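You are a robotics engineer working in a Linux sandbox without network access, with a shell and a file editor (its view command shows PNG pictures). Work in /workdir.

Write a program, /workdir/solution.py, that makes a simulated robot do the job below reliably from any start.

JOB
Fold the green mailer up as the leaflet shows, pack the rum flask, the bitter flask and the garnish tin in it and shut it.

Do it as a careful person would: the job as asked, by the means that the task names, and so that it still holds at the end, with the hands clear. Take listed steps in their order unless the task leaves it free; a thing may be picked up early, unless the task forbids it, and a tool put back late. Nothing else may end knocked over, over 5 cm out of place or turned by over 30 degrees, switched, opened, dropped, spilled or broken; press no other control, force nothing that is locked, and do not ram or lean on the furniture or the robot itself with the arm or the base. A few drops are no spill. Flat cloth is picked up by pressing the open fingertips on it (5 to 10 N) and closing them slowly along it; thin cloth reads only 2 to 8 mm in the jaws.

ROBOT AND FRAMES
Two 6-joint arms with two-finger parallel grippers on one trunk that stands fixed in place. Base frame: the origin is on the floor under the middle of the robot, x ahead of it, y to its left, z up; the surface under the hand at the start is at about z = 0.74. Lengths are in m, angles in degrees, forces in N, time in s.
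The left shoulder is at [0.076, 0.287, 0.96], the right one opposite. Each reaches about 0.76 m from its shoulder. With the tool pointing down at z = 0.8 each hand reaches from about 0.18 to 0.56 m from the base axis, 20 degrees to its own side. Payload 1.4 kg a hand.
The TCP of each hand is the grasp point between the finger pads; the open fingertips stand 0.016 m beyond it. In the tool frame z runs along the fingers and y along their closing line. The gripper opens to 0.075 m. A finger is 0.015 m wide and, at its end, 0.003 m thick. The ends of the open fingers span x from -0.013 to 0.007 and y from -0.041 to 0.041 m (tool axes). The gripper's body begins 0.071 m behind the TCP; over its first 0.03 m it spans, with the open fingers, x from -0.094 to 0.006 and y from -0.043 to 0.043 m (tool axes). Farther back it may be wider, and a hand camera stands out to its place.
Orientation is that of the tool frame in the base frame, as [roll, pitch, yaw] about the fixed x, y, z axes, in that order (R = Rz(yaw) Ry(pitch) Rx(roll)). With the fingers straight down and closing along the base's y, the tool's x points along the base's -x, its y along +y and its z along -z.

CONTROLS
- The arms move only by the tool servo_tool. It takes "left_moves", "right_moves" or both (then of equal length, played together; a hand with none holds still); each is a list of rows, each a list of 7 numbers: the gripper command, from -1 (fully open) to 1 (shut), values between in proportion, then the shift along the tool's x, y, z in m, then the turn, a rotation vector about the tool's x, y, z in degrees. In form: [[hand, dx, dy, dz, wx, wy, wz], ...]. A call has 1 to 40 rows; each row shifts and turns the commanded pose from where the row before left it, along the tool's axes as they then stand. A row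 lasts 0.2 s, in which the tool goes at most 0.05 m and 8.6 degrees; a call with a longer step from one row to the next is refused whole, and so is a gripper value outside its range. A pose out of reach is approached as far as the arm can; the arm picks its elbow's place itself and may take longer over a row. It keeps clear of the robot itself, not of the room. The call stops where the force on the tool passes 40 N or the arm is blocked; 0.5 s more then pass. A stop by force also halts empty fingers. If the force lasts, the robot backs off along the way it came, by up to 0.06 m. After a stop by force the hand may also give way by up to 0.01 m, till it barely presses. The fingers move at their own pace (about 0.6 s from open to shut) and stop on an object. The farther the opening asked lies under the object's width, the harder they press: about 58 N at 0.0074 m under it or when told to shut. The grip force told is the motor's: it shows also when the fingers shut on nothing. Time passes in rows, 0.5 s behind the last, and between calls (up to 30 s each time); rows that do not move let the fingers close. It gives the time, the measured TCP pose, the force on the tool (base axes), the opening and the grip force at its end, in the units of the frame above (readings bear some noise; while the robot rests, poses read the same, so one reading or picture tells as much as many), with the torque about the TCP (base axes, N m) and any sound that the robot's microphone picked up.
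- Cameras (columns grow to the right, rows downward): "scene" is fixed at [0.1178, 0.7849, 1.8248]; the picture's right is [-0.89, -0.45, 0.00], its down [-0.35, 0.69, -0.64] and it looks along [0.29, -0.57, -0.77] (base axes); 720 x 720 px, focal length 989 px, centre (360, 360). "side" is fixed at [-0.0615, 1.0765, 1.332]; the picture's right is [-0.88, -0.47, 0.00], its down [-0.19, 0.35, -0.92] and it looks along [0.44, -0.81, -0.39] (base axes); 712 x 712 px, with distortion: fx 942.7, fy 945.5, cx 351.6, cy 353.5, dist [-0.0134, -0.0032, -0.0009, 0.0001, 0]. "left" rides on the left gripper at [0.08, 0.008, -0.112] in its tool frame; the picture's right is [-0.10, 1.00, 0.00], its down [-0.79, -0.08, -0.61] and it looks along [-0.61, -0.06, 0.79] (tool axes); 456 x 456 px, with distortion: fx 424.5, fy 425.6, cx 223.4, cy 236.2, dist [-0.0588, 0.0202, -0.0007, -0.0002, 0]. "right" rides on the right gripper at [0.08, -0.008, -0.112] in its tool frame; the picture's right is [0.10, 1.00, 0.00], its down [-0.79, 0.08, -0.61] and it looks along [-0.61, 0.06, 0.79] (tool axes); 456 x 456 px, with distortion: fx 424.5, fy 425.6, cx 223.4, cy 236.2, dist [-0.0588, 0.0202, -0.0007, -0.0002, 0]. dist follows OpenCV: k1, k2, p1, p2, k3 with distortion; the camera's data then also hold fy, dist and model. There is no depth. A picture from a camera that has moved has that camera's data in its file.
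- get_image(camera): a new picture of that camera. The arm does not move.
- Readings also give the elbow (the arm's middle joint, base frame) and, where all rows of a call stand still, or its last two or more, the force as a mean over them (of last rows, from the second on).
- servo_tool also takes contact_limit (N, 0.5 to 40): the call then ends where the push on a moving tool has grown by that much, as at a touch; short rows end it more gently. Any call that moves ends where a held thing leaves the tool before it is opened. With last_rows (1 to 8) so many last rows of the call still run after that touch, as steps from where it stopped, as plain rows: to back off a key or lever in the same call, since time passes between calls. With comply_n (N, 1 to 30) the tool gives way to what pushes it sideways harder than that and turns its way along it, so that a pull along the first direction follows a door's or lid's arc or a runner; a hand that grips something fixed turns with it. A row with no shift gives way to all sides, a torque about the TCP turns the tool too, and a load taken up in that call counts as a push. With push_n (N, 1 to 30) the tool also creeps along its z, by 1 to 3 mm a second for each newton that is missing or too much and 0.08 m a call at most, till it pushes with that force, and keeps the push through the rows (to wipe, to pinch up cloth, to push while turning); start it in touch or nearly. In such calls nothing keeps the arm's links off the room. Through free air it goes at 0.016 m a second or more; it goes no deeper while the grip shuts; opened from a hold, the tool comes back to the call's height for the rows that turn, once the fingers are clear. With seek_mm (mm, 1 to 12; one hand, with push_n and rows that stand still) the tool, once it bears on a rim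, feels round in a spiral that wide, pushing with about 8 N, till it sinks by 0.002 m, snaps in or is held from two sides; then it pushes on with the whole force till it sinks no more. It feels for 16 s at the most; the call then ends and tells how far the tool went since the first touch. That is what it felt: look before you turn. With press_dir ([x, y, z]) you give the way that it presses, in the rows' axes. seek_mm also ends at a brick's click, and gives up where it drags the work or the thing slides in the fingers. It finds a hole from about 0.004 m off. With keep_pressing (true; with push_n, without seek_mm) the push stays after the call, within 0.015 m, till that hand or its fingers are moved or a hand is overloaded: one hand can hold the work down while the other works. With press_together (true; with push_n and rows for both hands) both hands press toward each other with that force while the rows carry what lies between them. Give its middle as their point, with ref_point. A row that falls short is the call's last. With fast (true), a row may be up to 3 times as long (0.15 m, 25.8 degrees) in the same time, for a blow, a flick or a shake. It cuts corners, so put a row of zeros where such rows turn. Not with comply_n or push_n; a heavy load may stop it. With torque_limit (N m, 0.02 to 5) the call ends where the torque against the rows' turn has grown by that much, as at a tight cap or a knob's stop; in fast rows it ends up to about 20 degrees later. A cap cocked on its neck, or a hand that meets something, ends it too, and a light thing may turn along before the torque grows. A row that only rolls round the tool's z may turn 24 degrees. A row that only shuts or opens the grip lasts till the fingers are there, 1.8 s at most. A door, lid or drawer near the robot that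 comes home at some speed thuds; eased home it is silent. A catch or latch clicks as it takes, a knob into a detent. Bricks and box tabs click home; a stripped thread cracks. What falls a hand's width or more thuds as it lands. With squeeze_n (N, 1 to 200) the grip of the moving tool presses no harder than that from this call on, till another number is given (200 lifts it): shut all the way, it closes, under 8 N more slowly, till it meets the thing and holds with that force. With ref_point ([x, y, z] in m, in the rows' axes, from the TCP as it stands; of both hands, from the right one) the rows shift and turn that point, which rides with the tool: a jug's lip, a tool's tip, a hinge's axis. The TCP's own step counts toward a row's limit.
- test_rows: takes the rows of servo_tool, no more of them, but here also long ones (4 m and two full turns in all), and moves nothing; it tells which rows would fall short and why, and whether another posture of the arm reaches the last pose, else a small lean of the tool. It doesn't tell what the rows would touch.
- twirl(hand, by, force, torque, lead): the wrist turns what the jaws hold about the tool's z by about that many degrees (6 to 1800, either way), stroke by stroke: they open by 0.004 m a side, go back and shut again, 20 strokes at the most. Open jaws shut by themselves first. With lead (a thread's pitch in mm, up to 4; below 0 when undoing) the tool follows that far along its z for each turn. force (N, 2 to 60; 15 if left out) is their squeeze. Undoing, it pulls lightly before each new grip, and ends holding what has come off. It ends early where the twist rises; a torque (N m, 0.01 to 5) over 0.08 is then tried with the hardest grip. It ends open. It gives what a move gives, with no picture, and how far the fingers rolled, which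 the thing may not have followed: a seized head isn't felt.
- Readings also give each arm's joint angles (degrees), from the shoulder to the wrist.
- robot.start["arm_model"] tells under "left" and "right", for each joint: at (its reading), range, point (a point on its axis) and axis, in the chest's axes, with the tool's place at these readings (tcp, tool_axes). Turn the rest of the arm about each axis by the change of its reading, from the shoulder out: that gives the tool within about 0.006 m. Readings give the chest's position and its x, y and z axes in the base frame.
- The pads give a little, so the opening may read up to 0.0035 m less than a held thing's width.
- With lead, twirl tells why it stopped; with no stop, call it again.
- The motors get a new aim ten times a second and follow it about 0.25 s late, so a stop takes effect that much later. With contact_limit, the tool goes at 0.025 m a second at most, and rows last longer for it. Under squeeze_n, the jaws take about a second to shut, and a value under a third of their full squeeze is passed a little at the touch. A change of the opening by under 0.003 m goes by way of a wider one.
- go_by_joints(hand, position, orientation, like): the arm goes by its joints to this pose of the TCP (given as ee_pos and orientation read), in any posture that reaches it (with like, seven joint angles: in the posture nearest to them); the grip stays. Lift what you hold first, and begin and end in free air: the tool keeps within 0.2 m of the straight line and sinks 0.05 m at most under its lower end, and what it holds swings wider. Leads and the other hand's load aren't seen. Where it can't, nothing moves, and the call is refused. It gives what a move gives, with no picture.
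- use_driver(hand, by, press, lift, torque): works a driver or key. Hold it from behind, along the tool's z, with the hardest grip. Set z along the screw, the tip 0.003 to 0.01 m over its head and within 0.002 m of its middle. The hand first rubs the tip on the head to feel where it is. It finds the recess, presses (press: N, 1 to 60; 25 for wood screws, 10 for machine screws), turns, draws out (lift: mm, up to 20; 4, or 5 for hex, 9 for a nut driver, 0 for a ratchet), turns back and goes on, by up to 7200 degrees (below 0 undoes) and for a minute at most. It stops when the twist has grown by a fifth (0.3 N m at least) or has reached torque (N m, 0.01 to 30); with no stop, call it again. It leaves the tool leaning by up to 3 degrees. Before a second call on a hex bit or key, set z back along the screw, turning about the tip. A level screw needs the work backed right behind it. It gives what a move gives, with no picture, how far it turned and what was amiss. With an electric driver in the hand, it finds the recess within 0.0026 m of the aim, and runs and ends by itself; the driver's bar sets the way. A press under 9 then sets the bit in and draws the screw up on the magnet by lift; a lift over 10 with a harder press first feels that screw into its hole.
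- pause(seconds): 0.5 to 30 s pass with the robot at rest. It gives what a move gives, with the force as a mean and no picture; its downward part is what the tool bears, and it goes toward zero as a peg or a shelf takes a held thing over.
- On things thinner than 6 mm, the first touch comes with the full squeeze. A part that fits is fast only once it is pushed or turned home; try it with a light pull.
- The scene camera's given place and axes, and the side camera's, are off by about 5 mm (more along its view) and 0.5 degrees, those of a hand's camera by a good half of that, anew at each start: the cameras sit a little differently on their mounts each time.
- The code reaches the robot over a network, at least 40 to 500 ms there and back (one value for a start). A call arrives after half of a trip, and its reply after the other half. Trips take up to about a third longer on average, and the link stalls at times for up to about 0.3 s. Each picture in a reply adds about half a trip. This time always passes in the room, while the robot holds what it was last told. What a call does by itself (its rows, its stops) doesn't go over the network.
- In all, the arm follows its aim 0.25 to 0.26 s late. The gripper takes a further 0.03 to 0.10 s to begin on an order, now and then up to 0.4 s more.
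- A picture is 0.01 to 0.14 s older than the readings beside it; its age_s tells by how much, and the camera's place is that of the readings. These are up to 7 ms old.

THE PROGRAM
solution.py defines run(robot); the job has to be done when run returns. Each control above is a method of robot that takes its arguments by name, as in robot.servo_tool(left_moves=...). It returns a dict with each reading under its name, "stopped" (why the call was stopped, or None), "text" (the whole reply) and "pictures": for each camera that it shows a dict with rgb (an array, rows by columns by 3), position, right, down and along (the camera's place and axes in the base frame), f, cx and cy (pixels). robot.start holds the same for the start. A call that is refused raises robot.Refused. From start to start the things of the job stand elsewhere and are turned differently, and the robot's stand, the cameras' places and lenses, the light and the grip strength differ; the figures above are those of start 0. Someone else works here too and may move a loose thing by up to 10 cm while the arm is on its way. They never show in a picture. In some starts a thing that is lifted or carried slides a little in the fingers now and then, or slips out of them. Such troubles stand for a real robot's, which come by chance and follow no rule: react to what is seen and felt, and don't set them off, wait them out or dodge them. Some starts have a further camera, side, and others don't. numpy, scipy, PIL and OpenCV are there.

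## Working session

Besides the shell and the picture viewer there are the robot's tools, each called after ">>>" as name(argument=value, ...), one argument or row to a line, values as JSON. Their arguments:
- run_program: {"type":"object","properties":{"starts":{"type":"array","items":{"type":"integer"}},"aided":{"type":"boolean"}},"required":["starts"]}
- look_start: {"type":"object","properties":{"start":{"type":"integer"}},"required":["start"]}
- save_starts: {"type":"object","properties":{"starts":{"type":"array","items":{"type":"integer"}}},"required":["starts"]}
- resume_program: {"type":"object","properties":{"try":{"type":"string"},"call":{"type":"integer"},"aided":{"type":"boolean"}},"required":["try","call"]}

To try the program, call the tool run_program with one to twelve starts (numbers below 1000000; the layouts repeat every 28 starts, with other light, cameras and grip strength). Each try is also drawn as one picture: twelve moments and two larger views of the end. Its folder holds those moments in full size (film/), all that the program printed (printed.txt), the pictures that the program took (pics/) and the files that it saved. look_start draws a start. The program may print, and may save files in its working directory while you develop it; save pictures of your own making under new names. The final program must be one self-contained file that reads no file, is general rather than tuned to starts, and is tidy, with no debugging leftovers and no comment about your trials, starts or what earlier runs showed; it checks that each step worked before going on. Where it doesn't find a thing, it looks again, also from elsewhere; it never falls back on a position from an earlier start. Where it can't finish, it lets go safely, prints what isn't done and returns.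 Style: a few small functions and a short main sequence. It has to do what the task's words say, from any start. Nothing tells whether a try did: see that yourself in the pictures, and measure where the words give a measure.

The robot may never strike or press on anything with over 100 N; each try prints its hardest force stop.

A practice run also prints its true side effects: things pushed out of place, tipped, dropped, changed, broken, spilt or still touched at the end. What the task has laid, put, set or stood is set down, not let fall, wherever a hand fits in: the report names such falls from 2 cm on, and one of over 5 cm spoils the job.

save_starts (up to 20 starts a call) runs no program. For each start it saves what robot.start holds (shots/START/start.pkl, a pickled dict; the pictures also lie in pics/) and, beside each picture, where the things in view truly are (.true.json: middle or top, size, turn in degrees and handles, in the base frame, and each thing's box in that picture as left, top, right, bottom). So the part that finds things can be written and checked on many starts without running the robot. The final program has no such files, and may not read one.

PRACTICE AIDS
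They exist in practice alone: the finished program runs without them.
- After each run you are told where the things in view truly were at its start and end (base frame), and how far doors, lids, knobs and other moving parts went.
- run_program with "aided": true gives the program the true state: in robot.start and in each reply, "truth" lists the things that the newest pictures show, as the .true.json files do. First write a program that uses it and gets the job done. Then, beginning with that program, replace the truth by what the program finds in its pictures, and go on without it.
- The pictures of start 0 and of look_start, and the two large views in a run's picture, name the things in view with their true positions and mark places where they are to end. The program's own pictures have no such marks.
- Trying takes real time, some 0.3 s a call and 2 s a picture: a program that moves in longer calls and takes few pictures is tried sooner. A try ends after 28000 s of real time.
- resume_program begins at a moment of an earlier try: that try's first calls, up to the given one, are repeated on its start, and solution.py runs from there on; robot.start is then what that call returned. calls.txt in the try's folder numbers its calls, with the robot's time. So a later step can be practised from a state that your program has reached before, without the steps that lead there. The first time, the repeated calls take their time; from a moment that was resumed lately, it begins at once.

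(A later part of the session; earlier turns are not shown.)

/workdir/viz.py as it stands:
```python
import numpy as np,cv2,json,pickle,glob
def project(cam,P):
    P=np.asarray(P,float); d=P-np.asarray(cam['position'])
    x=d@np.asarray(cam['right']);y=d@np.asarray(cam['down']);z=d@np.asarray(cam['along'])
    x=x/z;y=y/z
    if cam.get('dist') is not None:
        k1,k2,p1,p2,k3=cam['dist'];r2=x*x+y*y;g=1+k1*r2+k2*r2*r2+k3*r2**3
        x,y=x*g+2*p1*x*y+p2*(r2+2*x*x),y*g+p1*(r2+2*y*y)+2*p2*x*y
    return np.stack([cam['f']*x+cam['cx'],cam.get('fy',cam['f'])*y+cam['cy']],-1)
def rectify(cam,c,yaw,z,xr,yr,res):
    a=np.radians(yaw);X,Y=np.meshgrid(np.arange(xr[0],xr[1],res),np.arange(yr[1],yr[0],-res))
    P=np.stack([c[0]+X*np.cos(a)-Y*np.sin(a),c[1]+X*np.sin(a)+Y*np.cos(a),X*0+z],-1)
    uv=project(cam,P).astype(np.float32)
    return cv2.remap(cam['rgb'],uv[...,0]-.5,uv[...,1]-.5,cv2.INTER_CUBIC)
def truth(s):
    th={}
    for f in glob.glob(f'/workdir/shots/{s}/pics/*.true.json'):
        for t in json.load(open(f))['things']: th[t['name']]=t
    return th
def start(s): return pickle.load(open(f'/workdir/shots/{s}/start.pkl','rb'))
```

View /workdir/runs/003_start26/film.png

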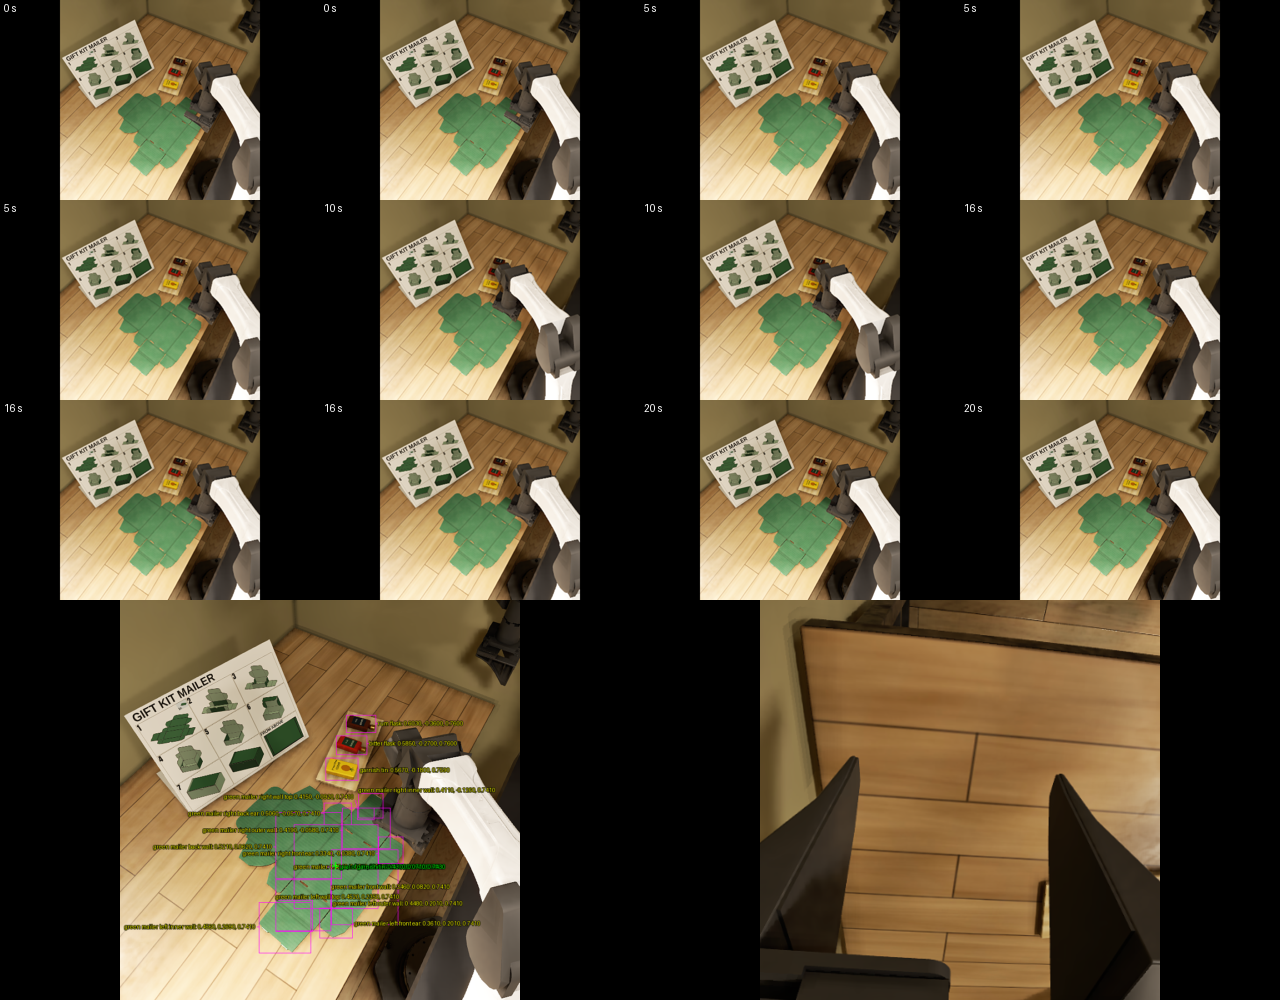

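```bash
cd /workdir; cat > /tmp/k.py <<'E'
import sys; sys.path.insert(0,'/workdir')
from viz import *
from scipy.spatial.transform import Rotation as Ro
np.set_printoptions(precision=4,suppress=True,linewidth=200)
for side in ('left','right'):
  out=[]
  for s in range(28):
    m=start(s)['arm_model'][side]
    P=np.array(m['point']);A=np.array(m['axis']);q=np.array(m['at']);t=np.array(m['tcp']);T=np.array(m['tool_axes'])
    q0=np.array([0,0,0,90,90,90,0.])
    for i in range(7):
        if i==2: continue
        R=Ro.from_rotvec(A[i]/np.linalg.norm(A[i])*np.radians(q0[i]-q[i])).as_matrix()
        P[i+1:]=(P[i+1:]-P[i])@R.T+P[i];A[i+1:]=A[i+1:]@R.T;t=R@(t-P[i])+P[i];T=T@R.T
    out.append(np.vstack([P,A,t,T]))
  out=np.array(out);print(side);print(np.hstack([out.mean(0),out.std(0)]))
for s in range(0,28,3):
    d=start(s);print(s,d['chest position'],d['left_ee_pos'],d['right_ee_pos'],d['pictures']['scene']['position'],d['pictures']['scene']['f'],d['pictures']['left']['f'],d['pictures']['left']['rgb'].shape,d['pictures']['left'].get('dist'),d['pictures']['side']['position'])
    for h in('left','right'):
        R=Ro.from_euler('xyz',d[h+'_orientation'],degrees=True).as_matrix();c=d['pictures'][h]
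        print('   ',R.T@(c['position']-np.array(d[h+'_ee_pos'])),R.T@c['along'],R.T@c['right'],c['cx'],c['cy'])
E
python3 /tmp/k.py
```

```text
left
[[ 0.06    0.3    -0.0409  0.      0.      0.    ]
 [ 0.08    0.3    -0.      0.      0.      0.    ]
 [ 0.08    0.3    -0.      0.      0.      0.    ]
 [ 0.08    0.3     0.264   0.      0.      0.    ]
 [ 0.325   0.3     0.324   0.      0.      0.    ]
 [ 0.3645  0.3     0.25    0.      0.      0.    ]
 [ 0.325   0.3     0.2147  0.      0.      0.    ]
 [ 0.      0.     -1.      0.      0.      0.    ]
 [-0.      1.      0.      0.0001  0.      0.    ]
 [ 0.      0.      0.      0.      0.      0.    ]
 [-0.      1.     -0.      0.0001  0.      0.    ]
 [-0.      1.     -0.      0.0001  0.      0.    ]
 [ 1.      0.      0.      0.      0.0001  0.0001]
 [-0.      0.      1.      0.0001  0.0001  0.    ]
 [ 0.281   0.3     0.0837  0.      0.      0.    ]
 [-1.     -0.     -0.      0.      0.0001  0.0001]
 [ 0.      1.      0.      0.0001  0.      0.0001]
 [ 0.     -0.     -1.      0.0001  0.0001  0.    ]]
right
[[ 0.06   -0.3    -0.0409  0.      0.      0.    ]
 [ 0.08   -0.3    -0.      0.      0.      0.    ]
 [ 0.08   -0.3    -0.      0.      0.      0.    ]
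 [ 0.08   -0.3     0.264   0.      0.      0.    ]
 [ 0.325  -0.3     0.324   0.      0.      0.    ]
 [ 0.3645 -0.3     0.25    0.      0.      0.    ]
 [ 0.325  -0.3     0.2147  0.      0.      0.    ]
 [ 0.      0.      1.      0.      0.      0.    ]
 [-0.      1.      0.      0.0001  0.      0.    ]
 [ 0.      0.      0.      0.      0.      0.    ]
 [-0.      1.     -0.      0.0001  0.      0.    ]
 [-0.      1.     -0.      0.0001  0.      0.    ]
 [-1.      0.      0.      0.      0.0001  0.0001]
 [-0.     -0.     -1.      0.0001  0.0001  0.    ]
 [ 0.281  -0.3     0.0837  0.      0.      0.    ]
 [-1.      0.      0.      0.      0.0001  0.0001]
 [ 0.      1.     -0.      0.0001  0.      0.0001]
 [-0.     -0.     -1.      0.0001  0.0001  0.    ]]
0 [-0.0001, -0.0001, 0.96] [0.2496, 0.1104, 1.0226] [0.3602, -0.1596, 0.9529] [0.1178 0.7849 1.8248] 989.1 424.5 (456, 456, 3) [-0.0588  0.0202 -0.0007 -0.0002  0.    ] [-0.0615  1.0765  1.332 ]
    [ 0.0797  0.0084 -0.1116] [-0.6089 -0.0592  0.791 ] [-0.097   0.9954 -0.0002] 223.4 236.2
    [ 0.0812 -0.0081 -0.1111] [-0.6098  0.0603  0.7902] [ 0.0982  0.9952 -0.0001] 223.4 236.2
3 [0.0, -0.0001, 0.96] [0.272, 0.0293, 0.954] [0.3311, -0.2162, 0.9539] [0.4128 0.6444 1.4789] 622.8 424.5 (456, 456, 3) [-0.0588  0.0202 -0.0007 -0.0002  0.    ] [0.1791 1.1467 1.187 ]
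    [ 0.0791  0.0079 -0.1116] [-0.6104 -0.0601  0.7898] [-0.0981  0.9952  0.    ] 223.4 236.2
    [ 0.081  -0.0073 -0.1112] [-0.6101  0.0586  0.7902] [0.0972 0.9953 0.0013] 223.4 236.2
6 [-0.0002, 0.0002, 0.9599] [0.2721, -0.0265, 0.9527] [0.2905, -0.3527, 0.9527] [0.4502 0.5864 1.4032] 634.3 424.5 (456, 456, 3) [-0.0588  0.0202 -0.0007 -0.0002  0.    ] [0.1852 1.4038 1.3672]
    [ 0.0808  0.0072 -0.1118] [-0.6091 -0.0605  0.7908] [-0.0992  0.9951 -0.0004] 223.4 236.2
    [ 0.0787 -0.0082 -0.1111] [-0.6088  0.058   0.7913] [0.0963 0.9954 0.001 ] 223.4 236.2
9 [0.0, -0.0001, 0.96] [0.3595, 0.1655, 0.9536] [0.3618, -0.1604, 0.9536] [0.477  0.7757 1.3944] 612.8 424.5 (456, 456, 3) [-0.0588  0.0202 -0.0007 -0.0002  0.    ] [0.0035 1.5511 1.2647]
    [ 0.0808  0.0083 -0.112 ] [-0.6087 -0.06    0.7911] [-0.097   0.9953  0.0008] 223.4 236.2
    [ 0.0797 -0.0084 -0.1112] [-0.609   0.0595  0.7909] [0.0983 0.9951 0.0009] 223.4 236.2
12 [0.0001, -0.0002, 0.9598] [0.2613, 0.0789, 0.9886] [0.3152, -0.1125, 0.954] [0.4935 0.8098 1.3451] 672.4 424.5 (456, 456, 3) [-0.0588  0.0202 -0.0007 -0.0002  0.    ] [0.0037 1.153  1.1414]
    [ 0.0793  0.0084 -0.1118] [-0.6091 -0.0622  0.7906] [-0.0979  0.9953  0.0029] 223.4 236.2
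    [ 0.0814 -0.0078 -0.1111] [-0.609   0.0573  0.7911] [0.0959 0.9954 0.0017] 223.4 236.2
15 [-0.0002, -0.0001, 0.9602] [0.282, 0.1799, 1.0021] [0.2891, -0.4152, 0.9511] [0.2489 0.7772 1.574 ] 683.0 424.5 (456, 456, 3) [-0.0588  0.0202 -0.0007 -0.0002  0.    ] [-0.4438  1.4819  1.3568]
    [ 0.0797  0.0088 -0.1117] [-0.6102 -0.0608  0.7899] [-0.0982  0.9952  0.0008] 223.4 236.2
    [ 0.0815 -0.0083 -0.1109] [-0.6099  0.0576  0.7904] [0.0961 0.9954 0.0016] 223.4 236.2
18 [-0.0, -0.0001, 0.9599] [0.3278, 0.2201, 0.982] [0.3128, -0.117, 0.954] [0.5641 0.7509 1.5229] 664.7 424.5 (456, 456, 3) [-0.0588  0.0202 -0.0007 -0.0002  0.    ] [0.141  0.8855 1.0444]
    [ 0.0812  0.0074 -0.1118] [-0.6092 -0.0597  0.7907] [-0.0975  0.9953 -0.    ] 223.4 236.2
    [ 0.0788 -0.008  -0.1112] [-0.6082  0.059   0.7915] [0.0974 0.9952 0.0007] 223.4 236.2
21 [-0.0, 0.0001, 0.9601] [0.2682, 0.0562, 0.9524] [0.3453, -0.192, 0.9526] [0.1795 0.3836 1.6448] 609.2 424.5 (456, 456, 3) [-0.0588  0.0202 -0.0007 -0.0002  0.    ] [0.1175 0.7802 1.0736]
    [ 0.0806  0.0087 -0.1119] [-0.6094 -0.0603  0.7906] [-0.0984  0.9952  0.    ] 223.4 236.2
    [ 0.0804 -0.0088 -0.1112] [-0.6098  0.0602  0.7902] [ 0.0976  0.9952 -0.0006] 223.4 236.2
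24 [0.0, -0.0001, 0.96] [0.2673, 0.0551, 1.0094] [0.3494, -0.2425, 0.992] [-0.1202  0.6891  1.8354] 989.1 424.5 (456, 456, 3) [-0.0588  0.0202 -0.0007 -0.0002  0.    ] [0.0519 0.7798 1.1953]
    [ 0.0798  0.0066 -0.1119] [-0.6086 -0.0618  0.7911] [-0.0993  0.9951  0.0015] 223.4 236.2
    [ 0.0793 -0.0067 -0.1113] [-0.6088  0.0575  0.7913] [0.0963 0.9953 0.0017] 223.4 236.2
27 [-0.0, 0.0001, 0.9599] [0.256, 0.0949, 1.0035] [0.2679, -0.4502, 0.9955] [0.0868 0.5664 1.5   ] 592.6 424.5 (456, 456, 3) [-0.0588  0.0202 -0.0007 -0.0002  0.    ] [0.2161 1.1753 1.2816]
    [ 0.0806  0.0066 -0.1121] [-0.6092 -0.0592  0.7908] [-0.0977  0.9953 -0.0007] 223.4 236.2
    [ 0.0787 -0.0066 -0.1112] [-0.6085  0.0604  0.7912] [ 0.0983  0.9952 -0.0005] 223.4 236.2
```

```bash
mkdir -p /workdir/dev; cd /workdir; cat > dev/kin.py <<'E'
import numpy as np
from scipy.spatial.transform import Rotation

SIDE = {"left": 1.0, "right": -1.0}
LOW = np.array([-148, -88, 2, -88, 2, -118.0])
HIGH = np.array([173, 118, 175, 88, 178, 118.0])


def unit(v):
    v = np.asarray(v, float)
    return v / np.linalg.norm(v)


def rot(axis, deg):
    return Rotation.from_rotvec(unit(axis) * np.radians(deg)).as_matrix()


def frame(p=(0, 0, 0), R=None):
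    T = np.eye(4)
    T[:3, 3] = p
    if R is not None:
        T[:3, :3] = R
    return T


def apply(T, P):
    return np.asarray(P, float) @ T[:3, :3].T + T[:3, 3]


def axes(z, x):
    z = unit(z)
    x = unit(np.asarray(x, float) - z * np.dot(z, x))
    return np.column_stack([x, np.cross(z, x), z])


def turn_of(R):
    return np.degrees(Rotation.from_matrix(R).as_rotvec())


X, Y, Z = np.eye(3)


def joints(hand, T):
    """Joint angles (degrees) that put the hand at pose T, or None."""
    s = SIDE[hand]
    R = T[:3, :3]
    w = T[:3, 3] - R @ [0.044, 0, 0.1663] - [0.06, 0.3 * s, 0.96]
    q1 = np.arctan2(w[1], w[0])
    R = rot(Z, -np.degrees(q1)) @ R
    z = R[:, 2]
    q5 = np.arcsin(np.clip(z[1], -1, 1))
    pitch = np.arctan2(-z[0], -z[2])
    r = np.hypot(w[0], w[1]) - 0.02 + 0.074 * np.sin(pitch)
    h = w[2] + 0.074 * np.cos(pitch)
    a, b, d = 0.264, np.hypot(0.245, 0.06), np.hypot(r, h)
    if d > a + b or d < 0.05:
        return None
    q2 = np.arctan2(r, h) - np.arccos((a * a + d * d - b * b) / (2 * a * d))
    q3 = np.pi - np.arccos((a * a + b * b - d * d) / (2 * a * b)) + np.arctan2(0.06, 0.245)
    q4 = pitch - q2 - q3 + np.pi
    M = (rot(Y, np.degrees(pitch)) @ rot(X, np.degrees(q5))).T @ R
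    q6 = np.arctan2(-M[1, 0], -M[0, 0])
    q = np.degrees([-s * q1, q2, q3, q4, s * q5, s * q6])
    q[4] += 90
    return q


def margin(hand, T):
    """Degrees left to the nearest joint limit at pose T (negative: out of reach)."""
    q = joints(hand, T)
    if q is None:
        return -90.0
    return float(min((q - LOW).min(), (HIGH - q).min(), (q[2] - 13.8) / 2))
E
cat > /tmp/t.py <<'E'
import sys; sys.path[:0]=['/workdir','/workdir/dev']
from viz import *
from kin import *
for s in (0,5,26):
    d=start(s)
    for h in ('left','right'):
        T=frame(d[h+'_ee_pos'],Rotation.from_euler('xyz',d[h+'_orientation'],degrees=True).as_matrix())
        print(joints(h,T).round(1),d[h+'_joint angles'])
E
python3 /tmp/t.py
cat > dev/arm0.py <<'E'
import numpy as np, cv2, pickle
from kin import *
class Bot:
    def __init__(s,robot):
        s.r=robot; s.last=robot.start; s.cmd={}; s.grip={}
        for h in SIDE:
            s.cmd[h]=s.pose(h); s.grip[h]=1-2*min(1,s.last[h+'_gripper_width']/0.075)
        s.log=[]
    def pose(s,h):
        return frame(s.last[h+'_ee_pos'],Rotation.from_euler('xyz',s.last[h+'_orientation'],degrees=True).as_matrix())
    def go(s,paths,grip=None,step=0.04,turn=8,**kw):
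        # paths: hand -> list of poses (equal length)
        grip=grip or {}
        s.grip.update(grip)
        rows={h:[] for h in paths}; n=len(next(iter(paths.values())))
        for i in range(n):
            k=1
            for h in paths:
                A,B=s.cmd[h],paths[h][i]
                k=max(k,int(np.ceil(np.linalg.norm(B[:3,3]-A[:3,3])/step)),int(np.ceil(np.linalg.norm(turn_of(A[:3,:3].T@B[:3,:3]))/turn)))
            for h in paths:
                A,B=s.cmd[h],paths[h][i]; w=turn_of(A[:3,:3].T@B[:3,:3])/k; d=(B[:3,3]-A[:3,3])/k; R=A[:3,:3]
                for j in range(k):
                    rows[h].append([float(v) for v in (s.grip[h],*(R.T@d),*w)]); R=R@Rotation.from_rotvec(np.radians(w)).as_matrix()
                s.cmd[h]=B
        n=len(next(iter(rows.values())))
        for i in range(0,n,40):
            s.last=s.r.servo_tool(**{h+'_moves':rows[h][i:i+40] for h in rows},**kw)
            if s.last['stopped']:
                print('STOP',s.last['stopped'])
                for h in paths: s.cmd[h]=s.pose(h)
                break
        return s.last
    def show(s,tag,h):
        T=s.pose(h);C=s.cmd[h]
        print(tag,h,'p',T[:3,3].round(4),'err',((T[:3,3]-C[:3,3])*1000).round(1),turn_of(T[:3,:3]@C[:3,:3].T).round(1),'F',s.last[h+'_wrist_force'],'w',s.last[h+'_gripper_width'],'t',s.last['clock'])
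    def pic(s,c):
        r=s.r.get_image(camera=c); p=r['pictures'][c]
        s.log.append(dict(cam=c,pic=p,state={k:v for k,v in s.last.items() if k not in('pictures','text','truth')},truth=r.get('truth')))
        return p
    def save(s): pickle.dump(s.log,open('log.pkl','wb'))
E
cat > solution.py <<'E'
import sys; sys.path[:0]=['/workdir/dev']
from arm0 import *
def run(robot):
    b=Bot(robot)
    def down(p,yaw=0,tilt=0,side=0): return frame(p,rot(Z,yaw)@rot(Y,tilt)@rot(X,side)@axes(-Z,-X))
    # right hand looks at the left gripper
    b.go({'left':[down([.36,.06,.95],-20)],'right':[down([.30,-.25,.95],30)]},{'left':-1,'right':-1})
    b.go({'right':[down([.36,-.10,.97],85,-45)]}); b.show('a','right'); print(b.last['right_joint angles'],joints('right',b.pose('right')))
    b.go({'left':[down([.36,.06,.95],0)]}); b.pic('right'); b.pic('side')
    b.go({'left':[down([.36,.06,.95],0)]},{'left':1}); b.pic('right')
    b.go({'left':[down([.36,.06,.95],-90)]},{'left':1}); b.pic('right')
    b.go({'left':[down([.36,.06,.95],-90)]},{'left':-1}); b.pic('right');b.pic('side')
    b.go({'right':[down([.30,-.25,.95],30)]})
    for p,yaw,tilt in [([.40,.07,1.0],0,20),([.36,.07,.92],0,0),([.36,.17,.85],0,0),([.36,-.03,.85],0,0),([.48,.07,.85],0,0),([.43,.07,.80],-90,0),([.43,.07,.80],-45,0),([.43,.07,.80],45,0),([.43,.07,.80],0,-30),([.43,.07,.78],0,0)]:
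        b.go({'left':[down(p,yaw,tilt)]}); b.show('look','left'); b.pic('left')
    b.go({'left':[down([.43,.07,.775])]},{'left':1}); b.pic('left')
    b.go({'left':[down([.43,.07,.74])]},step=0.005,contact_limit=5); b.show('touch','left'); print(b.last['text'][:300])
    for i in range(2):
        b.go({'left':[b.cmd['left']]*3}); b.show('still','left')
    for i in range(4):
        b.go({'left':[frame([0,0,-.002])@b.cmd['left']]}); b.show('deeper','left')
    for i in range(2):
        b.go({'left':[b.cmd['left']]*3}); b.show('still','left')
    b.pic('left');b.pic('side')
    for i in range(7):
        b.go({'left':[frame([0,0,.002])@b.cmd['left']]}); b.show('up','left')
    b.save()
E
```

```text
[38.9  6.7 87.8 85.2 89.6 38.7] [38.9, 6.7, 0.0, 87.9, 85.2, 89.6, 38.7]
[22.1 22.4 83.8 74.  89.8 22. ] [22.1, 22.4, 0.0, 83.8, 74.0, 89.8, 22.0]
[42.8 14.5 89.1 76.7 90.3 42.7] [42.8, 14.5, 0.0, 89.1, 76.6, 90.3, 42.7]
[-43.1   4.5 106.2  69.   90.4 -43. ] [-43.1, 4.5, 0.0, 106.1, 69.0, 90.4, -43.0]
[44.9 18.9 80.9 80.1 89.7 44.7] [44.9, 18.8, 0.0, 80.9, 80.1, 89.7, 44.7]
[-45.8  23.8  81.8  74.1  90.4 -45.6] [-45.8, 23.8, 0.0, 81.8, 74.1, 90.5, -45.6]
```

>>> run_program(
  starts=[26],
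  aided=true,
)

```text
start 26: the program ran to its end; ended at 56 s after 53 calls; force stops 0; side effects: none; picture: runs/004_start26/film.png
truly, at the start (base frame, m): green mailer middle [0.434, 0.072, 0.741], turned -97.0 degrees; rum flask middle [0.603, -0.36, 0.76], turned 101.0 degrees; green mailer inside top [0.437, 0.071, 0.743], turned -97.0 degrees; bitter flask middle [0.585, -0.27, 0.76], turned 97.0 degrees; garnish tin middle [0.567, -0.18, 0.759], turned 104.0 degrees; green mailer front wall middle [0.346, 0.082, 0.741], turned to 0.0 degrees (shut 90.0, open 0.0); green mailer right front ear middle [0.334, -0.038, 0.741], turned to -0.0 degrees (shut 90.0, open 0.0); green mailer left front ear middle [0.361, 0.201, 0.741], turned to -0.0 degrees (shut 90.0, open 0.0); green mailer right outer wall middle [0.419, -0.058, 0.741], turned to -0.0 degrees (shut 90.0, open 0.0); green mailer right wall top middle [0.415, -0.092, 0.741], turned to 0.0 degrees (shut 90.0, open 0.0); green mailer right inner wall middle [0.411, -0.126, 0.741], turned to 0.0 degrees (shut 90.0, open 0.0); green mailer left outer wall middle [0.448, 0.201, 0.741], turned to -0.0 degrees (shut 90.0, open 0.0); green mailer back wall middle [0.521, 0.062, 0.741], turned to -0.0 degrees (shut 90.0, open 0.0); green mailer right back ear middle [0.506, -0.057, 0.741], turned to 0.0 degrees (shut 90.0, open 0.0); green mailer left wall top middle [0.452, 0.235, 0.741], turned to 0.0 degrees (shut 90.0, open 0.0); green mailer left inner wall middle [0.456, 0.269, 0.741], turned to 0.0 degrees (shut 90.0, open 0.0)
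truly, at the end (base frame, m): green mailer middle [0.434, 0.071, 0.741], turned -96.0 degrees; rum flask middle [0.603, -0.36, 0.76], turned 101.0 degrees; green mailer inside top [0.438, 0.071, 0.743], turned -96.0 degrees; bitter flask middle [0.585, -0.27, 0.76], turned 97.0 degrees; garnish tin middle [0.567, -0.18, 0.759], turned 104.0 degrees; green mailer right outer wall middle [0.42, -0.058, 0.741], turned to -0.0 degrees (shut 90.0, open 0.0); green mailer right front ear middle [0.335, -0.038, 0.742], turned to 0.2 degrees (shut 90.0, open 0.0); green mailer right wall top middle [0.416, -0.092, 0.742], turned to 0.5 degrees (shut 90.0, open 0.0); green mailer right inner wall middle [0.412, -0.127, 0.742], turned to 0.1 degrees (shut 90.0, open 0.0); green mailer right back ear middle [0.507, -0.057, 0.742], turned to 0.2 degrees (shut 90.0, open 0.0); green mailer front wall middle [0.347, 0.081, 0.742], turned to 0.3 degrees (shut 90.0, open 0.0); green mailer back wall middle [0.522, 0.062, 0.742], turned to 0.0 degrees (shut 90.0, open 0.0); green mailer right lid wing middle [0.596, -0.058, 0.742], turned to 0.1 degrees (shut 90.0, open 0.0); green mailer lid middle [0.607, 0.052, 0.742], turned to -0.0 degrees (shut 90.0, open 0.0); green mailer left front ear middle [0.361, 0.2, 0.742], turned to -0.0 degrees (shut 90.0, open 0.0); green mailer left outer wall middle [0.449, 0.201, 0.741], turned to -0.0 degrees (shut 90.0, open 0.0)
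truly, parts that move: green mailer front wall turns from 90 (shut) to 0 (open) degrees: 0 at the start, 0 to 0.4 on the way, 0.3 at the end; green mailer right front ear turns from 90 (shut) to 0 (open) degrees: -0 at the start, -0 to 0.2 on the way, 0.2 at the end; green mailer left front ear turns from 90 (shut) to 0 (open) degrees: -0 at the start, -0 to -0 on the way, -0 at the end; green mailer right outer wall turns from 90 (shut) to 0 (open) degrees: -0 at the start, -0 to -0 on the way, -0 at the end; green mailer right wall top turns from 90 (shut) to 0 (open) degrees: 0 at the start, 0 to 0.5 on the way, 0.5 at the end; green mailer right inner wall turns from 90 (shut) to 0 (open) degrees: 0 at the start, 0 to 0.1 on the way, 0.1 at the end; green mailer left outer wall turns from 90 (shut) to 0 (open) degrees: -0 at the start, -0 to -0 on the way, -0 at the end; green mailer back wall turns from 90 (shut) to 0 (open) degrees: -0 at the start, -0 to -0 on the way, 0 at the end
94.4 -23.2] [-12.8 -13.3 -72.9] F [3.7, -2.4, -1.1] w 0.0747 t 33.5
look left p [ 0.3848 -0.0234  0.7752] err [-45.2 -93.4 -24.8] [-12.7 -13.  -72.4] F [2.6, -2.0, -0.7] w 0.0747 t 35.8
look left p [ 0.3872 -0.0297  0.7619] err [-42.8 -99.7 -18.1] [-12.6 -13.8 -72.8] F [-5.5, 3.4, 6.1] w 0.0747 t 37.5
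STOP stopped in row 2 (left hand): the force on the tool changed by as much as was asked; the commanded pose now lies on the row's line, as far along as the tool got
touch left p [ 0.391  -0.0343  0.7626] err [0. 0. 0.] [0. 0. 0.] F [-0.6, 0.2, 3.8] w 0.0002 t 40.5
clock: 40.5
left_ee_pos: [0.391, -0.0343, 0.7626]
left_orientation: [-178.6, 17.9, 107.1]
left_wrist_force: [-0.6, 0.2, 3.8]
left_torque: [0.04, -0.04, 0.0]
left_gripper_width: 0.0002
left_finger_force: 40.4
left_joint angles: [44.3, 50.6, 0.0, 82.1, 32.1, 80.2, -27.6]
left_elbow: [0.221, 0.146, 1.1
still left p [ 0.391  -0.0343  0.7626] err [0. 0. 0.] [0. 0. 0.] F [1.0, -0.5, 4.3] w 0.0002 t 41.8
still left p [ 0.391  -0.0343  0.7626] err [0. 0. 0.] [0. 0. 0.] F [0.5, -0.8, 3.9] w 0.0002 t 43.1
deeper left p [ 0.3907 -0.0344  0.7621] err [-0.3 -0.1  1.5] [-0.   0.1 -0. ] F [1.5, -1.8, 6.2] w 0.0002 t 43.9
deeper left p [ 0.3904 -0.0343  0.7614] err [-0.6  0.   2.8] [-0.   0.1 -0.1] F [0.9, -1.7, 10.3] w 0.0002 t 44.8
deeper left p [ 0.3904 -0.0342  0.7611] err [-0.6  0.1  4.5] [ 0.1  0.1 -0. ] F [-1.2, 1.6, 12.1] w 0.0002 t 45.6
deeper left p [ 0.3904 -0.0339  0.7605] err [-0.6  0.4  5.9] [ 0.1  0.1 -0. ] F [-3.5, 4.1, 15.0] w 0.0002 t 46.5
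still left p [ 0.39   -0.0342  0.7606] err [-1.   0.1  6. ] [ 0.1  0.1 -0. ] F [0.0, 0.7, 14.6] w 0.0002 t 47.8
still left p [ 0.39   -0.0342  0.7606] err [-1.   0.1  6. ] [ 0.1  0.1 -0. ] F [-1.3, 1.4, 14.1] w 0.0002 t 49.1
up left p [ 0.3907 -0.0339  0.7612] err [-0.3  0.4  4.6] [0. 0. 0.] F [1.6, -1.0, 12.0] w 0.0002 t 50.5
up left p [ 0.3911 -0.0337  0.7616] err [0.1 0.6 3. ] [-0.1 -0.   0. ] F [-1.0, 0.8, 9.4] w 0.0002 t 51.4
up left p [ 0.3911 -0.0335  0.7618] err [0.1 0.8 1.2] [-0.1 -0.   0. ] F [-2.5, 3.2, 6.5] w 0.0002 t 52.3
up left p [ 0.391  -0.0342  0.7624] err [ 0.   0.1 -0.2] [-0.1 -0.   0. ] F [-0.3, 0.5, 4.7] w 0.0002 t 53.2
up left p [ 0.3911 -0.0343  0.7629] err [ 0.1  0.  -1.7] [-0.1 -0.   0. ] F [-4.5, 3.8, 2.3] w 0.0002 t 54.0
up left p [ 0.3909 -0.034   0.7634] err [-0.1  0.3 -3.2] [-0.1 -0.   0. ] F [0.4, -0.7, -0.9] w 0.0002 t 54.9
up left p [ 0.3904 -0.0326  0.765 ] err [-0.6  1.7 -3.6] [0.1 0.2 0. ] F [0.0, 0.8, -1.3] w 0.0002 t 55.8
```

```bash
cd /workdir; ls runs/004_start26 runs/004_start26/pics | tr '\n' ' '; head -12 runs/004_start26/printed.txt | cut -c1-250
cat > mont.py <<'E'
import sys,glob,cv2,numpy as np
# usage: mont.py out cols size files...
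out,cols,size=sys.argv[1],int(sys.argv[2]),int(sys.argv[3]);fs=sys.argv[4:]
ims=[]
for f in fs:
    im=cv2.imread(f);h,w=im.shape[:2];k=size/max(h,w)
    im=cv2.resize(im,None,fx=k,fy=k,interpolation=cv2.INTER_AREA if k<1 else cv2.INTER_CUBIC)
    c=np.zeros((size,size,3),np.uint8);c[:im.shape[0],:im.shape[1]]=im[:size,:size]
    cv2.putText(c,f.split('/')[-1][:-4],(3,14),0,.45,(255,255,255),1);ims.append(c)
while len(ims)%cols: ims.append(np.zeros((size,size,3),np.uint8))
cv2.imwrite(out,np.vstack([np.hstack(ims[i:i+cols]) for i in range(0,len(ims),cols)]))
E
python3 mont.py /tmp/m.png 4 456 $(ls runs/004_start26/pics/*.png | grep -v 000_ | head -16)
```

```text
runs/004_start26: calls.txt film film.png log.pkl pics printed.txt solution.py  runs/004_start26/pics: 000_left.json 000_left.png 000_right.json 000_right.png 000_scene.json 000_scene.png 000_side.json 000_side.png 005_right.json 005_right.png 006_side.json 006_side.png 008_right.json 008_right.png 011_right.json 011_right.png 013_right.json 013_right.png 014_side.json 014_side.png 018_left.json 018_left.png 020_left.json 020_left.png 022_left.json 022_left.png 025_left.json 025_left.png 027_left.json 027_left.png 030_left.json 030_left.png 032_left.json 032_left.png 035_left.json 035_left.png 037_left.json 037_left.png 039_left.json 039_left.png 042_left.json 042_left.png 053_left.json 053_left.png 054_side.json 054_side.png a right p [ 0.359  -0.1009  0.9702] err [-1.  -0.9  0.2] [-0.2  0.3 -0.4] F [-4.7, -1.8, -1.0] w 0.0749 t 5.0
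[21.3, 2.9, 0.0, 109.3, 43.9, 50.9, -54.5] [ 21.2583522    2.92665087 109.21282568  44.0429505   50.86013264
 -54.63151191]
look left p [0.3666 0.0616 0.9595] err [-33.4  -8.4 -40.5] [-12.6 -13.3 -72.9] F [-3.0, 3.0, -1.7] w 0.0747 t 17.3
look left p [0.36   0.0756 0.8702] err [  0.    5.6 -49.8] [-12.5 -13.  -72.7] F [2.2, -1.4, 0.2] w 0.0747 t 18.8
look left p [0.4588 0.083  0.7997] err [ 98.8 -87.  -50.3] [-12.4 -13.2 -72.7] F [-5.2, 2.7, 0.3] w 0.0747 t 20.6
look left p [0.2659 0.0268 0.8081] err [-94.1  56.8 -41.9] [-12.9 -12.9 -73. ] F [2.3, -3.5, -1.6] w 0.0747 t 22.5
look left p [ 0.3958 -0.0544  0.8395] err [ -84.2 -124.4  -10.5] [-12.5 -13.1 -72.7] F [-5.1, 5.3, -0.5] w 0.0747 t 24.2
look left p [ 0.3842 -0.0232  0.7755] err [-45.8 -93.2 -24.5] [-12.9 -13.  -72.7] F [3.8, -3.6, -2.6] w 0.0747 t 27.7
look left p [ 0.3843 -0.0234  0.7759] err [-45.7 -93.4 -24.1] [-12.9 -13.1 -72.8] F [-2.5, 2.5, 0.5] w 0.0747 t 29.9
look left p [ 0.3848 -0.0244  0.7768] err [-45.2 -94.4 -23.2] [-12.8 -13.3 -72.9] F [3.7, -2.4, -1.1] w 0.0747 t 33.5
look left p [ 0.3848 -0.0234  0.7752] err [-45.2 -93.4 -24.8] [-12.7 -13.  -72.4] F [2.6, -2.0, -0.7] w 0.0747 t 35.8
```

View /tmp/m.png

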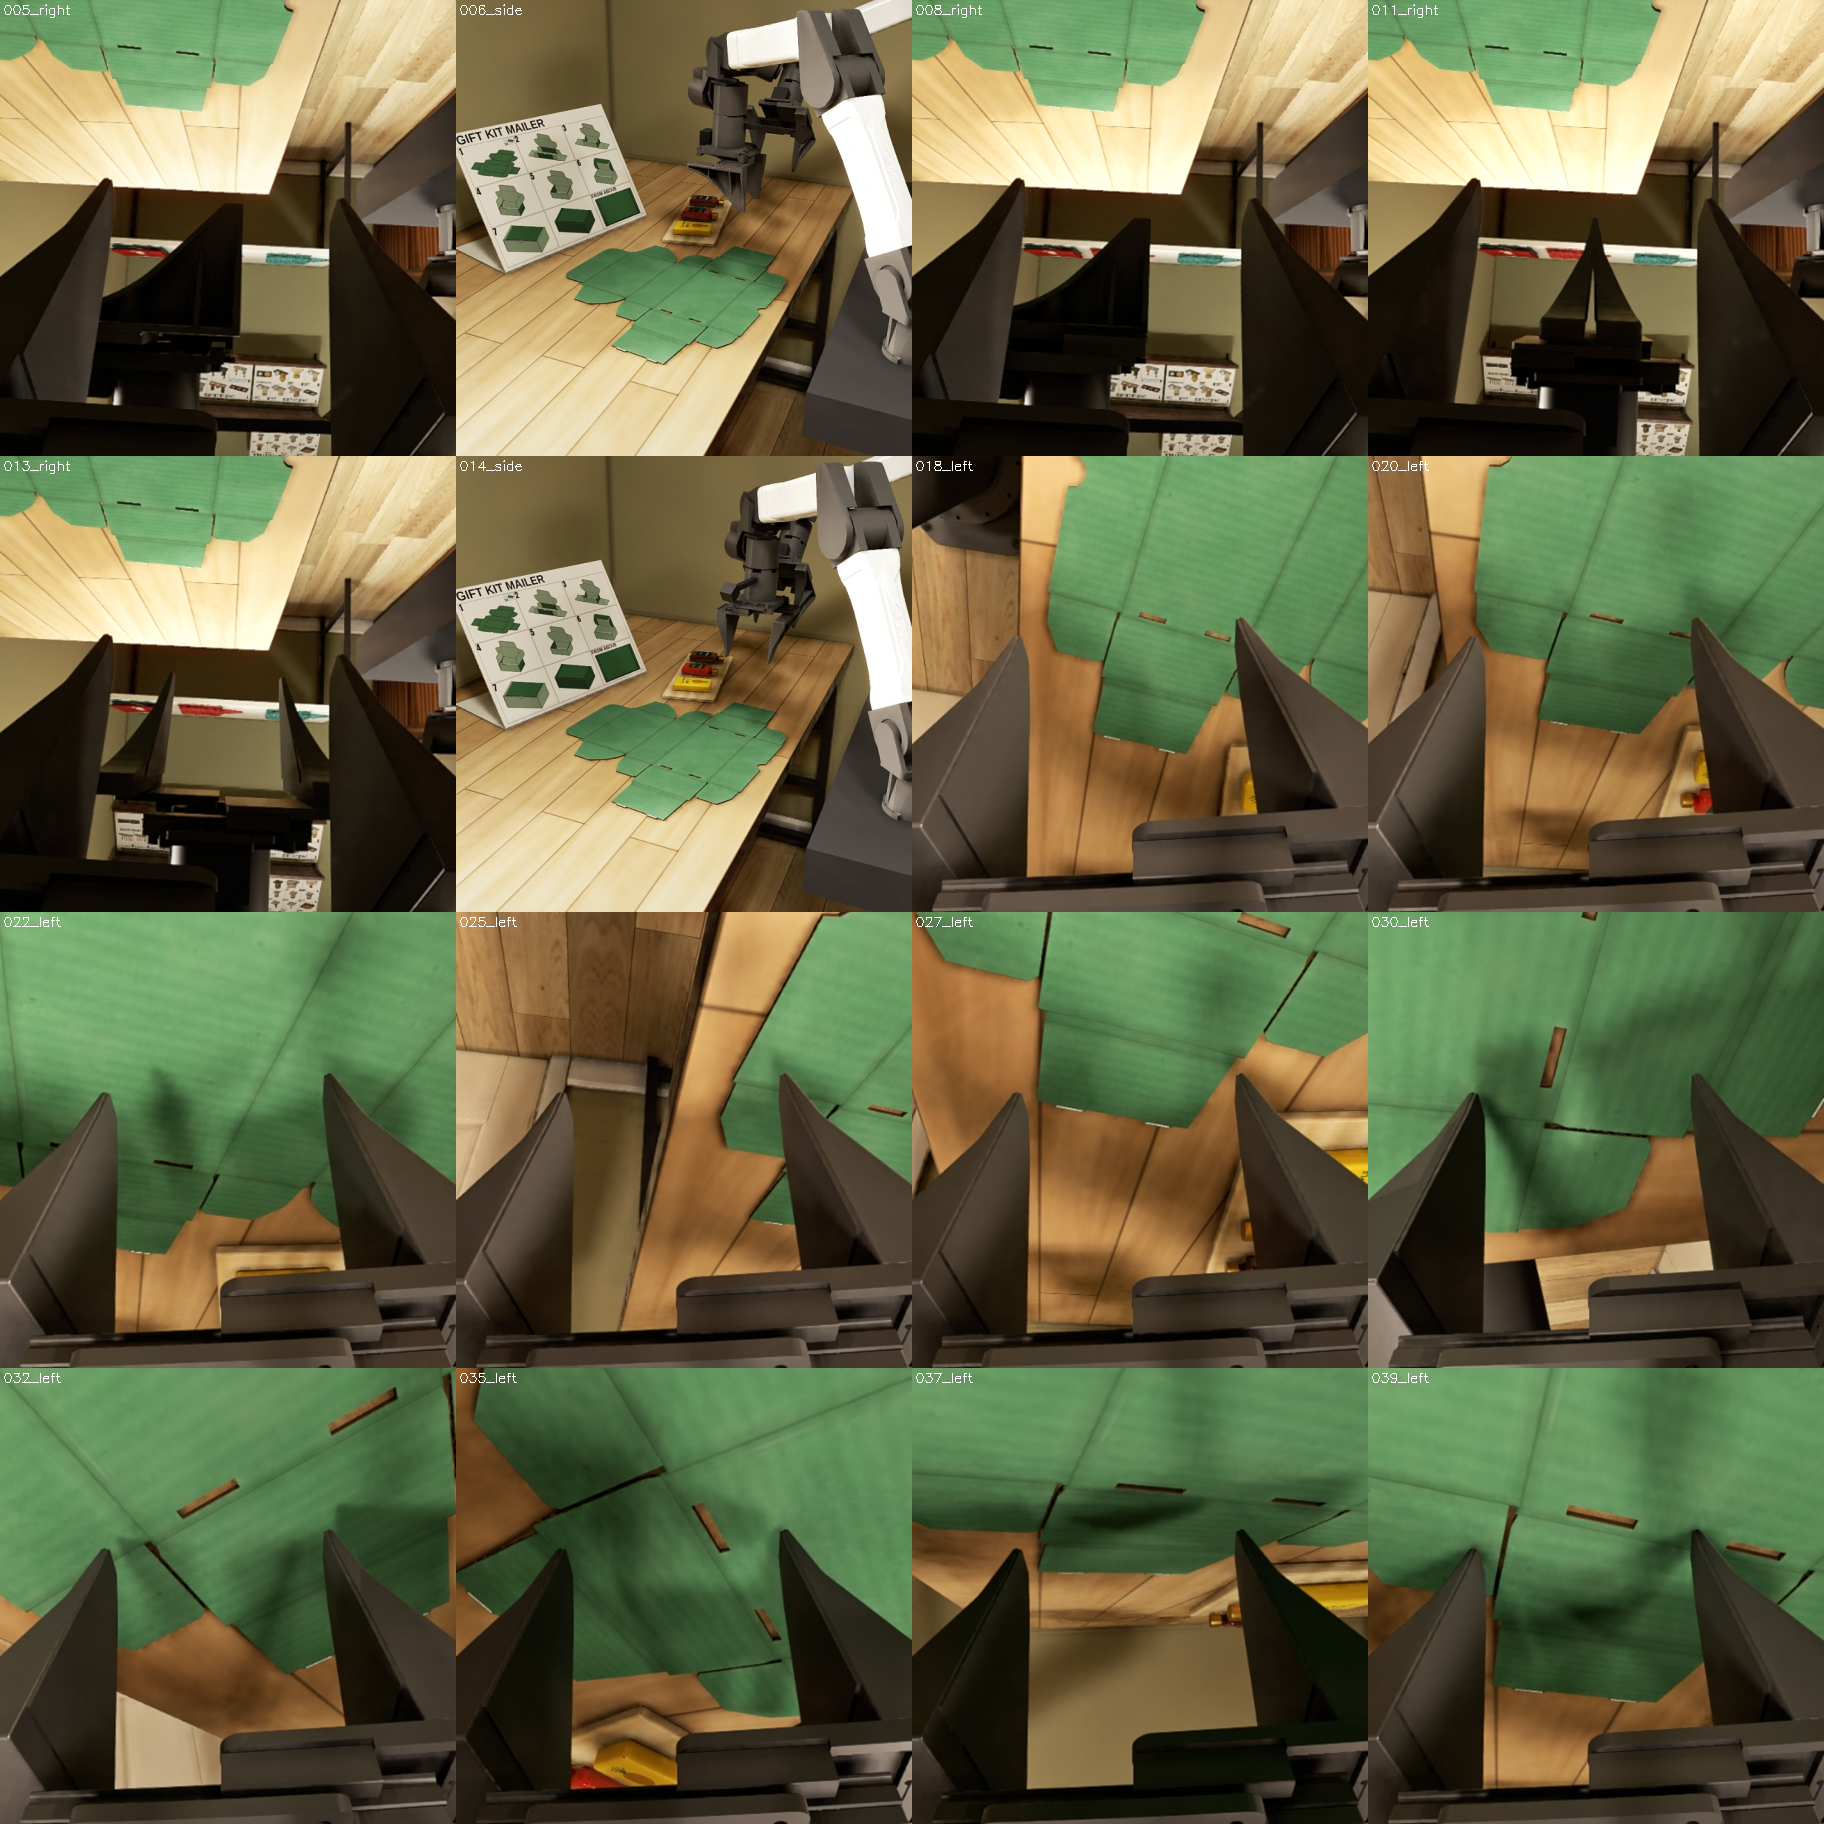

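```bash
cd /workdir; cat > dev/fit0.py <<'E'
import sys; sys.path[:0]=['/workdir','/workdir/dev']
from viz import *
from kin import *
from scipy.optimize import least_squares
from scipy.ndimage import map_coordinates
half=[(11,-119),(95,-119),(120,-116.5),(147.5,-101),(147.5,-62),(147.5,-57),(161.3,-57),(161.3,-53.3),(168,-53.3),(229,-50.5),(229,50.5),(168,53.3),(161.3,53.3),(161.3,57),(147.5,57),(147.5,101),(120,116.5),(95,119),(87,120),(102,125),(118,136),(131,151),(141.5,169),(141.5,203),(87.2,221.5),(87.2,229),(82.5,229),(82.5,266),(77,279),(63,285.3)]
poly=np.array(half+[(-x,y) for x,y in half[::-1]])/1000
def samples(poly,step=.004):
    P=[];N=[]
    for a,b in zip(poly,np.roll(poly,-1,0)):
        L=np.linalg.norm(b-a)
        if L<.013 or (abs(a[0])<.012 and abs(b[0])<.012): continue
        d=(b-a)/L
        for t in np.arange(.003,L-.003,step): P.append(a+d*t);N.append([d[1],-d[0]])
    return np.array(P),np.array(N)
def chroma(rgb):
    f=cv2.GaussianBlur(rgb.astype(np.float32),(0,0),.6)
    return (f[...,1]-f[...,0])/(f[...,1]+f[...,0]+10)
def moved(cam,x):
    R=Rotation.from_rotvec(x[:3]).as_matrix();c=dict(cam)
    for k in('right','down','along'): c[k]=R@np.asarray(cam[k])
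    c['position']=np.asarray(cam['position'])+x[3:6];return c
def fitcam(cam,T,poly,ranges=(25,12,6,3,3),x0=None,thick=.0028):
    P,N=samples(poly);g=chroma(cam['rgb']);x=np.zeros(6) if x0 is None else x0
    W=apply(T,np.c_[P,np.full(len(P),thick)]);Nw=np.c_[N,0*P[:,0]]@T[:3,:3].T
    facing=((np.asarray(cam['position'])-W)*Nw).sum(1)>0
    W[facing,2]-=thick
    for r in ranges:
        c=moved(cam,x);u=project(c,W);t=project(c,W+np.cross(Z,Nw)*.001)-u;n=np.c_[t[:,1],-t[:,0]];n/=np.linalg.norm(n,axis=1)[:,None]
        n*=np.sign(((project(c,W+Nw*.001)-u)*n).sum(1))[:,None]
        s=np.arange(-r-3,r+3.1,.5);pts=u[:,None]+s[None,:,None]*n[:,None]
        v=map_coordinates(g,[pts[...,1]-.5,pts[...,0]-.5],order=1,cval=np.nan)
        ok=(v[:,:-12]>.04)&(v[:,12:]<-.05)
        sc=np.where(ok,v[:,4:-8]-v[:,8:-4],0);sc=np.nan_to_num(sc);k=sc.argmax(1);good=sc.max(1)>.04
        k=np.clip(k,1,sc.shape[1]-2);i=np.arange(len(k));a,b,cc=sc[i,k-1],sc[i,k],sc[i,k+1]
        off=s[6:-6][k]+.5*np.clip(.5*(a-cc)/(a-2*b+cc-1e-9),-1,1);tgt=u+off[:,None]*n
        good&=((W-c['position'])@c['along']>.05)
        if good.sum()<20: return x,0,9
        res=lambda x:np.r_[((project(moved(cam,x),W[good])-tgt[good])*n[good]).sum(1),x[:3]/.2,x[3:]/.05]
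        o=least_squares(res,x,loss='soft_l1',f_scale=max(.3,r/10));x=o.x
    return x,good.sum(),np.median(abs(o.fun[:-6]))
if __name__=='__main__':
    acc=0;n=0
    for s in range(28):
        m=truth(s)['green mailer'];T=frame([*m['centre'][:2],.74],rot(Z,m['yaw']));d=start(s);o=[s]
        for cn in('scene','left'):
            cam=d['pictures'][cn];x,k,e=fitcam(cam,T,poly,(40,25,12,6,3,3) if cn=='left' else (15,8,4,3))
            if cn=='scene' or (k>100 and e<.5):
                im=rectify(moved(cam,x),m['centre'],m['yaw'],.7428,(-.24,.24),(-.13,.295),.00025).astype(np.float32)
                if cn=='scene': acc=acc+im;n+=1
            if cn=='left': print(s,k,round(e,2),np.degrees(x[:3]).round(1),(x[3:]*1000).round(1),end=' | ');c=moved(cam,x);tcp=np.array(d['left_ee_pos']);print('tcp err',((Rotation.from_rotvec(x[:3]).apply(tcp-cam['position'])+c['position']-tcp)*1000).round(1))
    im=acc/n;np.save('/tmp/avg.npy',im)
E
python3 dev/fit0.py; python3 -c "
import numpy as np,cv2
im=np.load('/tmp/avg.npy');im=(im[:,1:]+im[:,:0:-1])/2
im=im[:,959:]
o=np.clip((im-40)*1.4,0,255).astype(np.uint8)[...,::-1].copy()
for x in range(0,240,10):
  for y in range(-130,295,10): cv2.circle(o,(x*4,(295-y)*4),2 if (x%50==0 and y%50==0) else 1,(0,0,255) if (x%50==0 and y%50==0) else (0,0,0),-1)
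cv2.imwrite('/tmp/r.png',o)"
```

```text
0 293 0.27 [ 3.7  3.7 -0.9] [10.5  4.9  0.5] | tcp err [ 3.1 11.1 -4.8]
1 144 0.14 [0.8 5.6 1.7] [12.4 -2.4  6.3] | tcp err [ 1.5  1.4 -1.2]
2 229 0.35 [ 2.3  1.3 -2.8] [ 2.2 10.8  0.4] | tcp err [-0.8 11.5 -1.7]
3 164 0.27 [ 1.  -0.8 -1.7] [-3.3 -0.  -7.1] | tcp err [-1.9 -0.6 -6. ]
4 202 0.23 [ 1.  -1.  -2.4] [-5.  3. -3.] | tcp err [-3.3  1.4 -1.7]
5 161 0.21 [-2.4 -2.4 -0.5] [-10.3  -7.2  -8.9] | tcp err [ -5.8 -12.6  -5.1]
6 122 0.18 [ 3.3 -2.1  0.3] [ 1.3 -4.6 -4.6] | tcp err [ 5.3  2.2 -1.9]
7 135 0.31 [-1.6 -1.5  6.6] [-8.5 -5.1 -6.8] | tcp err [-4.8  1.  -4.5]
8 149 0.32 [ 0.3 -0.7  4. ] [-2.2 -1.9 -3.8] | tcp err [-0.4  4.4 -2.8]
9 160 0.27 [0.2 2.5 1. ] [6.3 2.9 2.2] | tcp err [ 1.5  4.8 -1.3]
10 154 0.21 [ 0.9  1.1 -3.5] [ 6.3  8.1 -4.4] | tcp err [ 3.5  5.1 -6.1]
11 218 0.44 [ 0.9 -0.1  1.5] [ 1.5 -5.9 -2.3] | tcp err [ 1.9 -2.  -2.2]
12 190 0.22 [ 1.2 -2.2 -3.4] [-9.3  0.6  0.5] | tcp err [-5.7 -2.   3.5]
13 209 0.28 [ 3.8  3.3 -0.8] [11.   3.4  1.4] | tcp err [ 4.4  9.8 -3.5]
14 196 0.5 [-1.2 -3.   0.4] [ -5.1  -7.6 -11.8] | tcp err [ 0.7 -9.3 -7.3]
15 105 1.02 [36.2 22.5  0.4] [ 181.  -298.5   46.8] | tcp err [ 134.1 -223.    43. ]
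16 139 0.24 [ 1.4 -1.6  1.1] [-6.6 -5.2 -8.6] | tcp err [-3.3 -1.  -6.4]
17 228 0.25 [ 2.3 -0.6  3.3] [-0.2 -6.3 -2.7] | tcp err [ 1.2  2.7 -2. ]
18 255 0.33 [-0.7  0.9  3.1] [-1.3  2.3  4. ] | tcp err [-2.7  5.4  2.8]
19 192 1.36 [19.4  3.6  1.7] [  -1.3 -126.5   34.6] | tcp err [ -8.7 -86.   34. ]
20 156 0.26 [ 0.8 -2.   0. ] [-3.2 -3.5 -4.9] | tcp err [ 0.6 -1.9 -2.1]
21 233 0.26 [2.4 0.4 1.6] [ 5.2 -3.5 -3.5] | tcp err [ 4.5  3.5 -4.4]
22 131 0.31 [-0.3 -1.   1.2] [-0.7  1.   2.5] | tcp err [1.5 2.  4. ]
23 224 0.26 [ 0.7 -3.4 -0.9] [-9.6  0.2 -1.6] | tcp err [-3.3  0.1  3.1]
24 211 0.2 [-0.4 -0.4  2.2] [-5.6 -0.8  3.3] | tcp err [-4.7  1.5  3.9]
25 246 0.26 [ 0.1 -1.4  2.7] [-3.3  1.  -7.4] | tcp err [-0.2  5.1 -5.3]
26 254 0.37 [ 1.3 -1.5 -1.3] [ 0.6  0.7 -1.5] | tcp err [3.3 1.3 0.5]
27 243 0.26 [-1.5 -3.2  1.7] [-14.4  -0.1  -6.9] | tcp err [-8.1 -0.4 -2.1]
```

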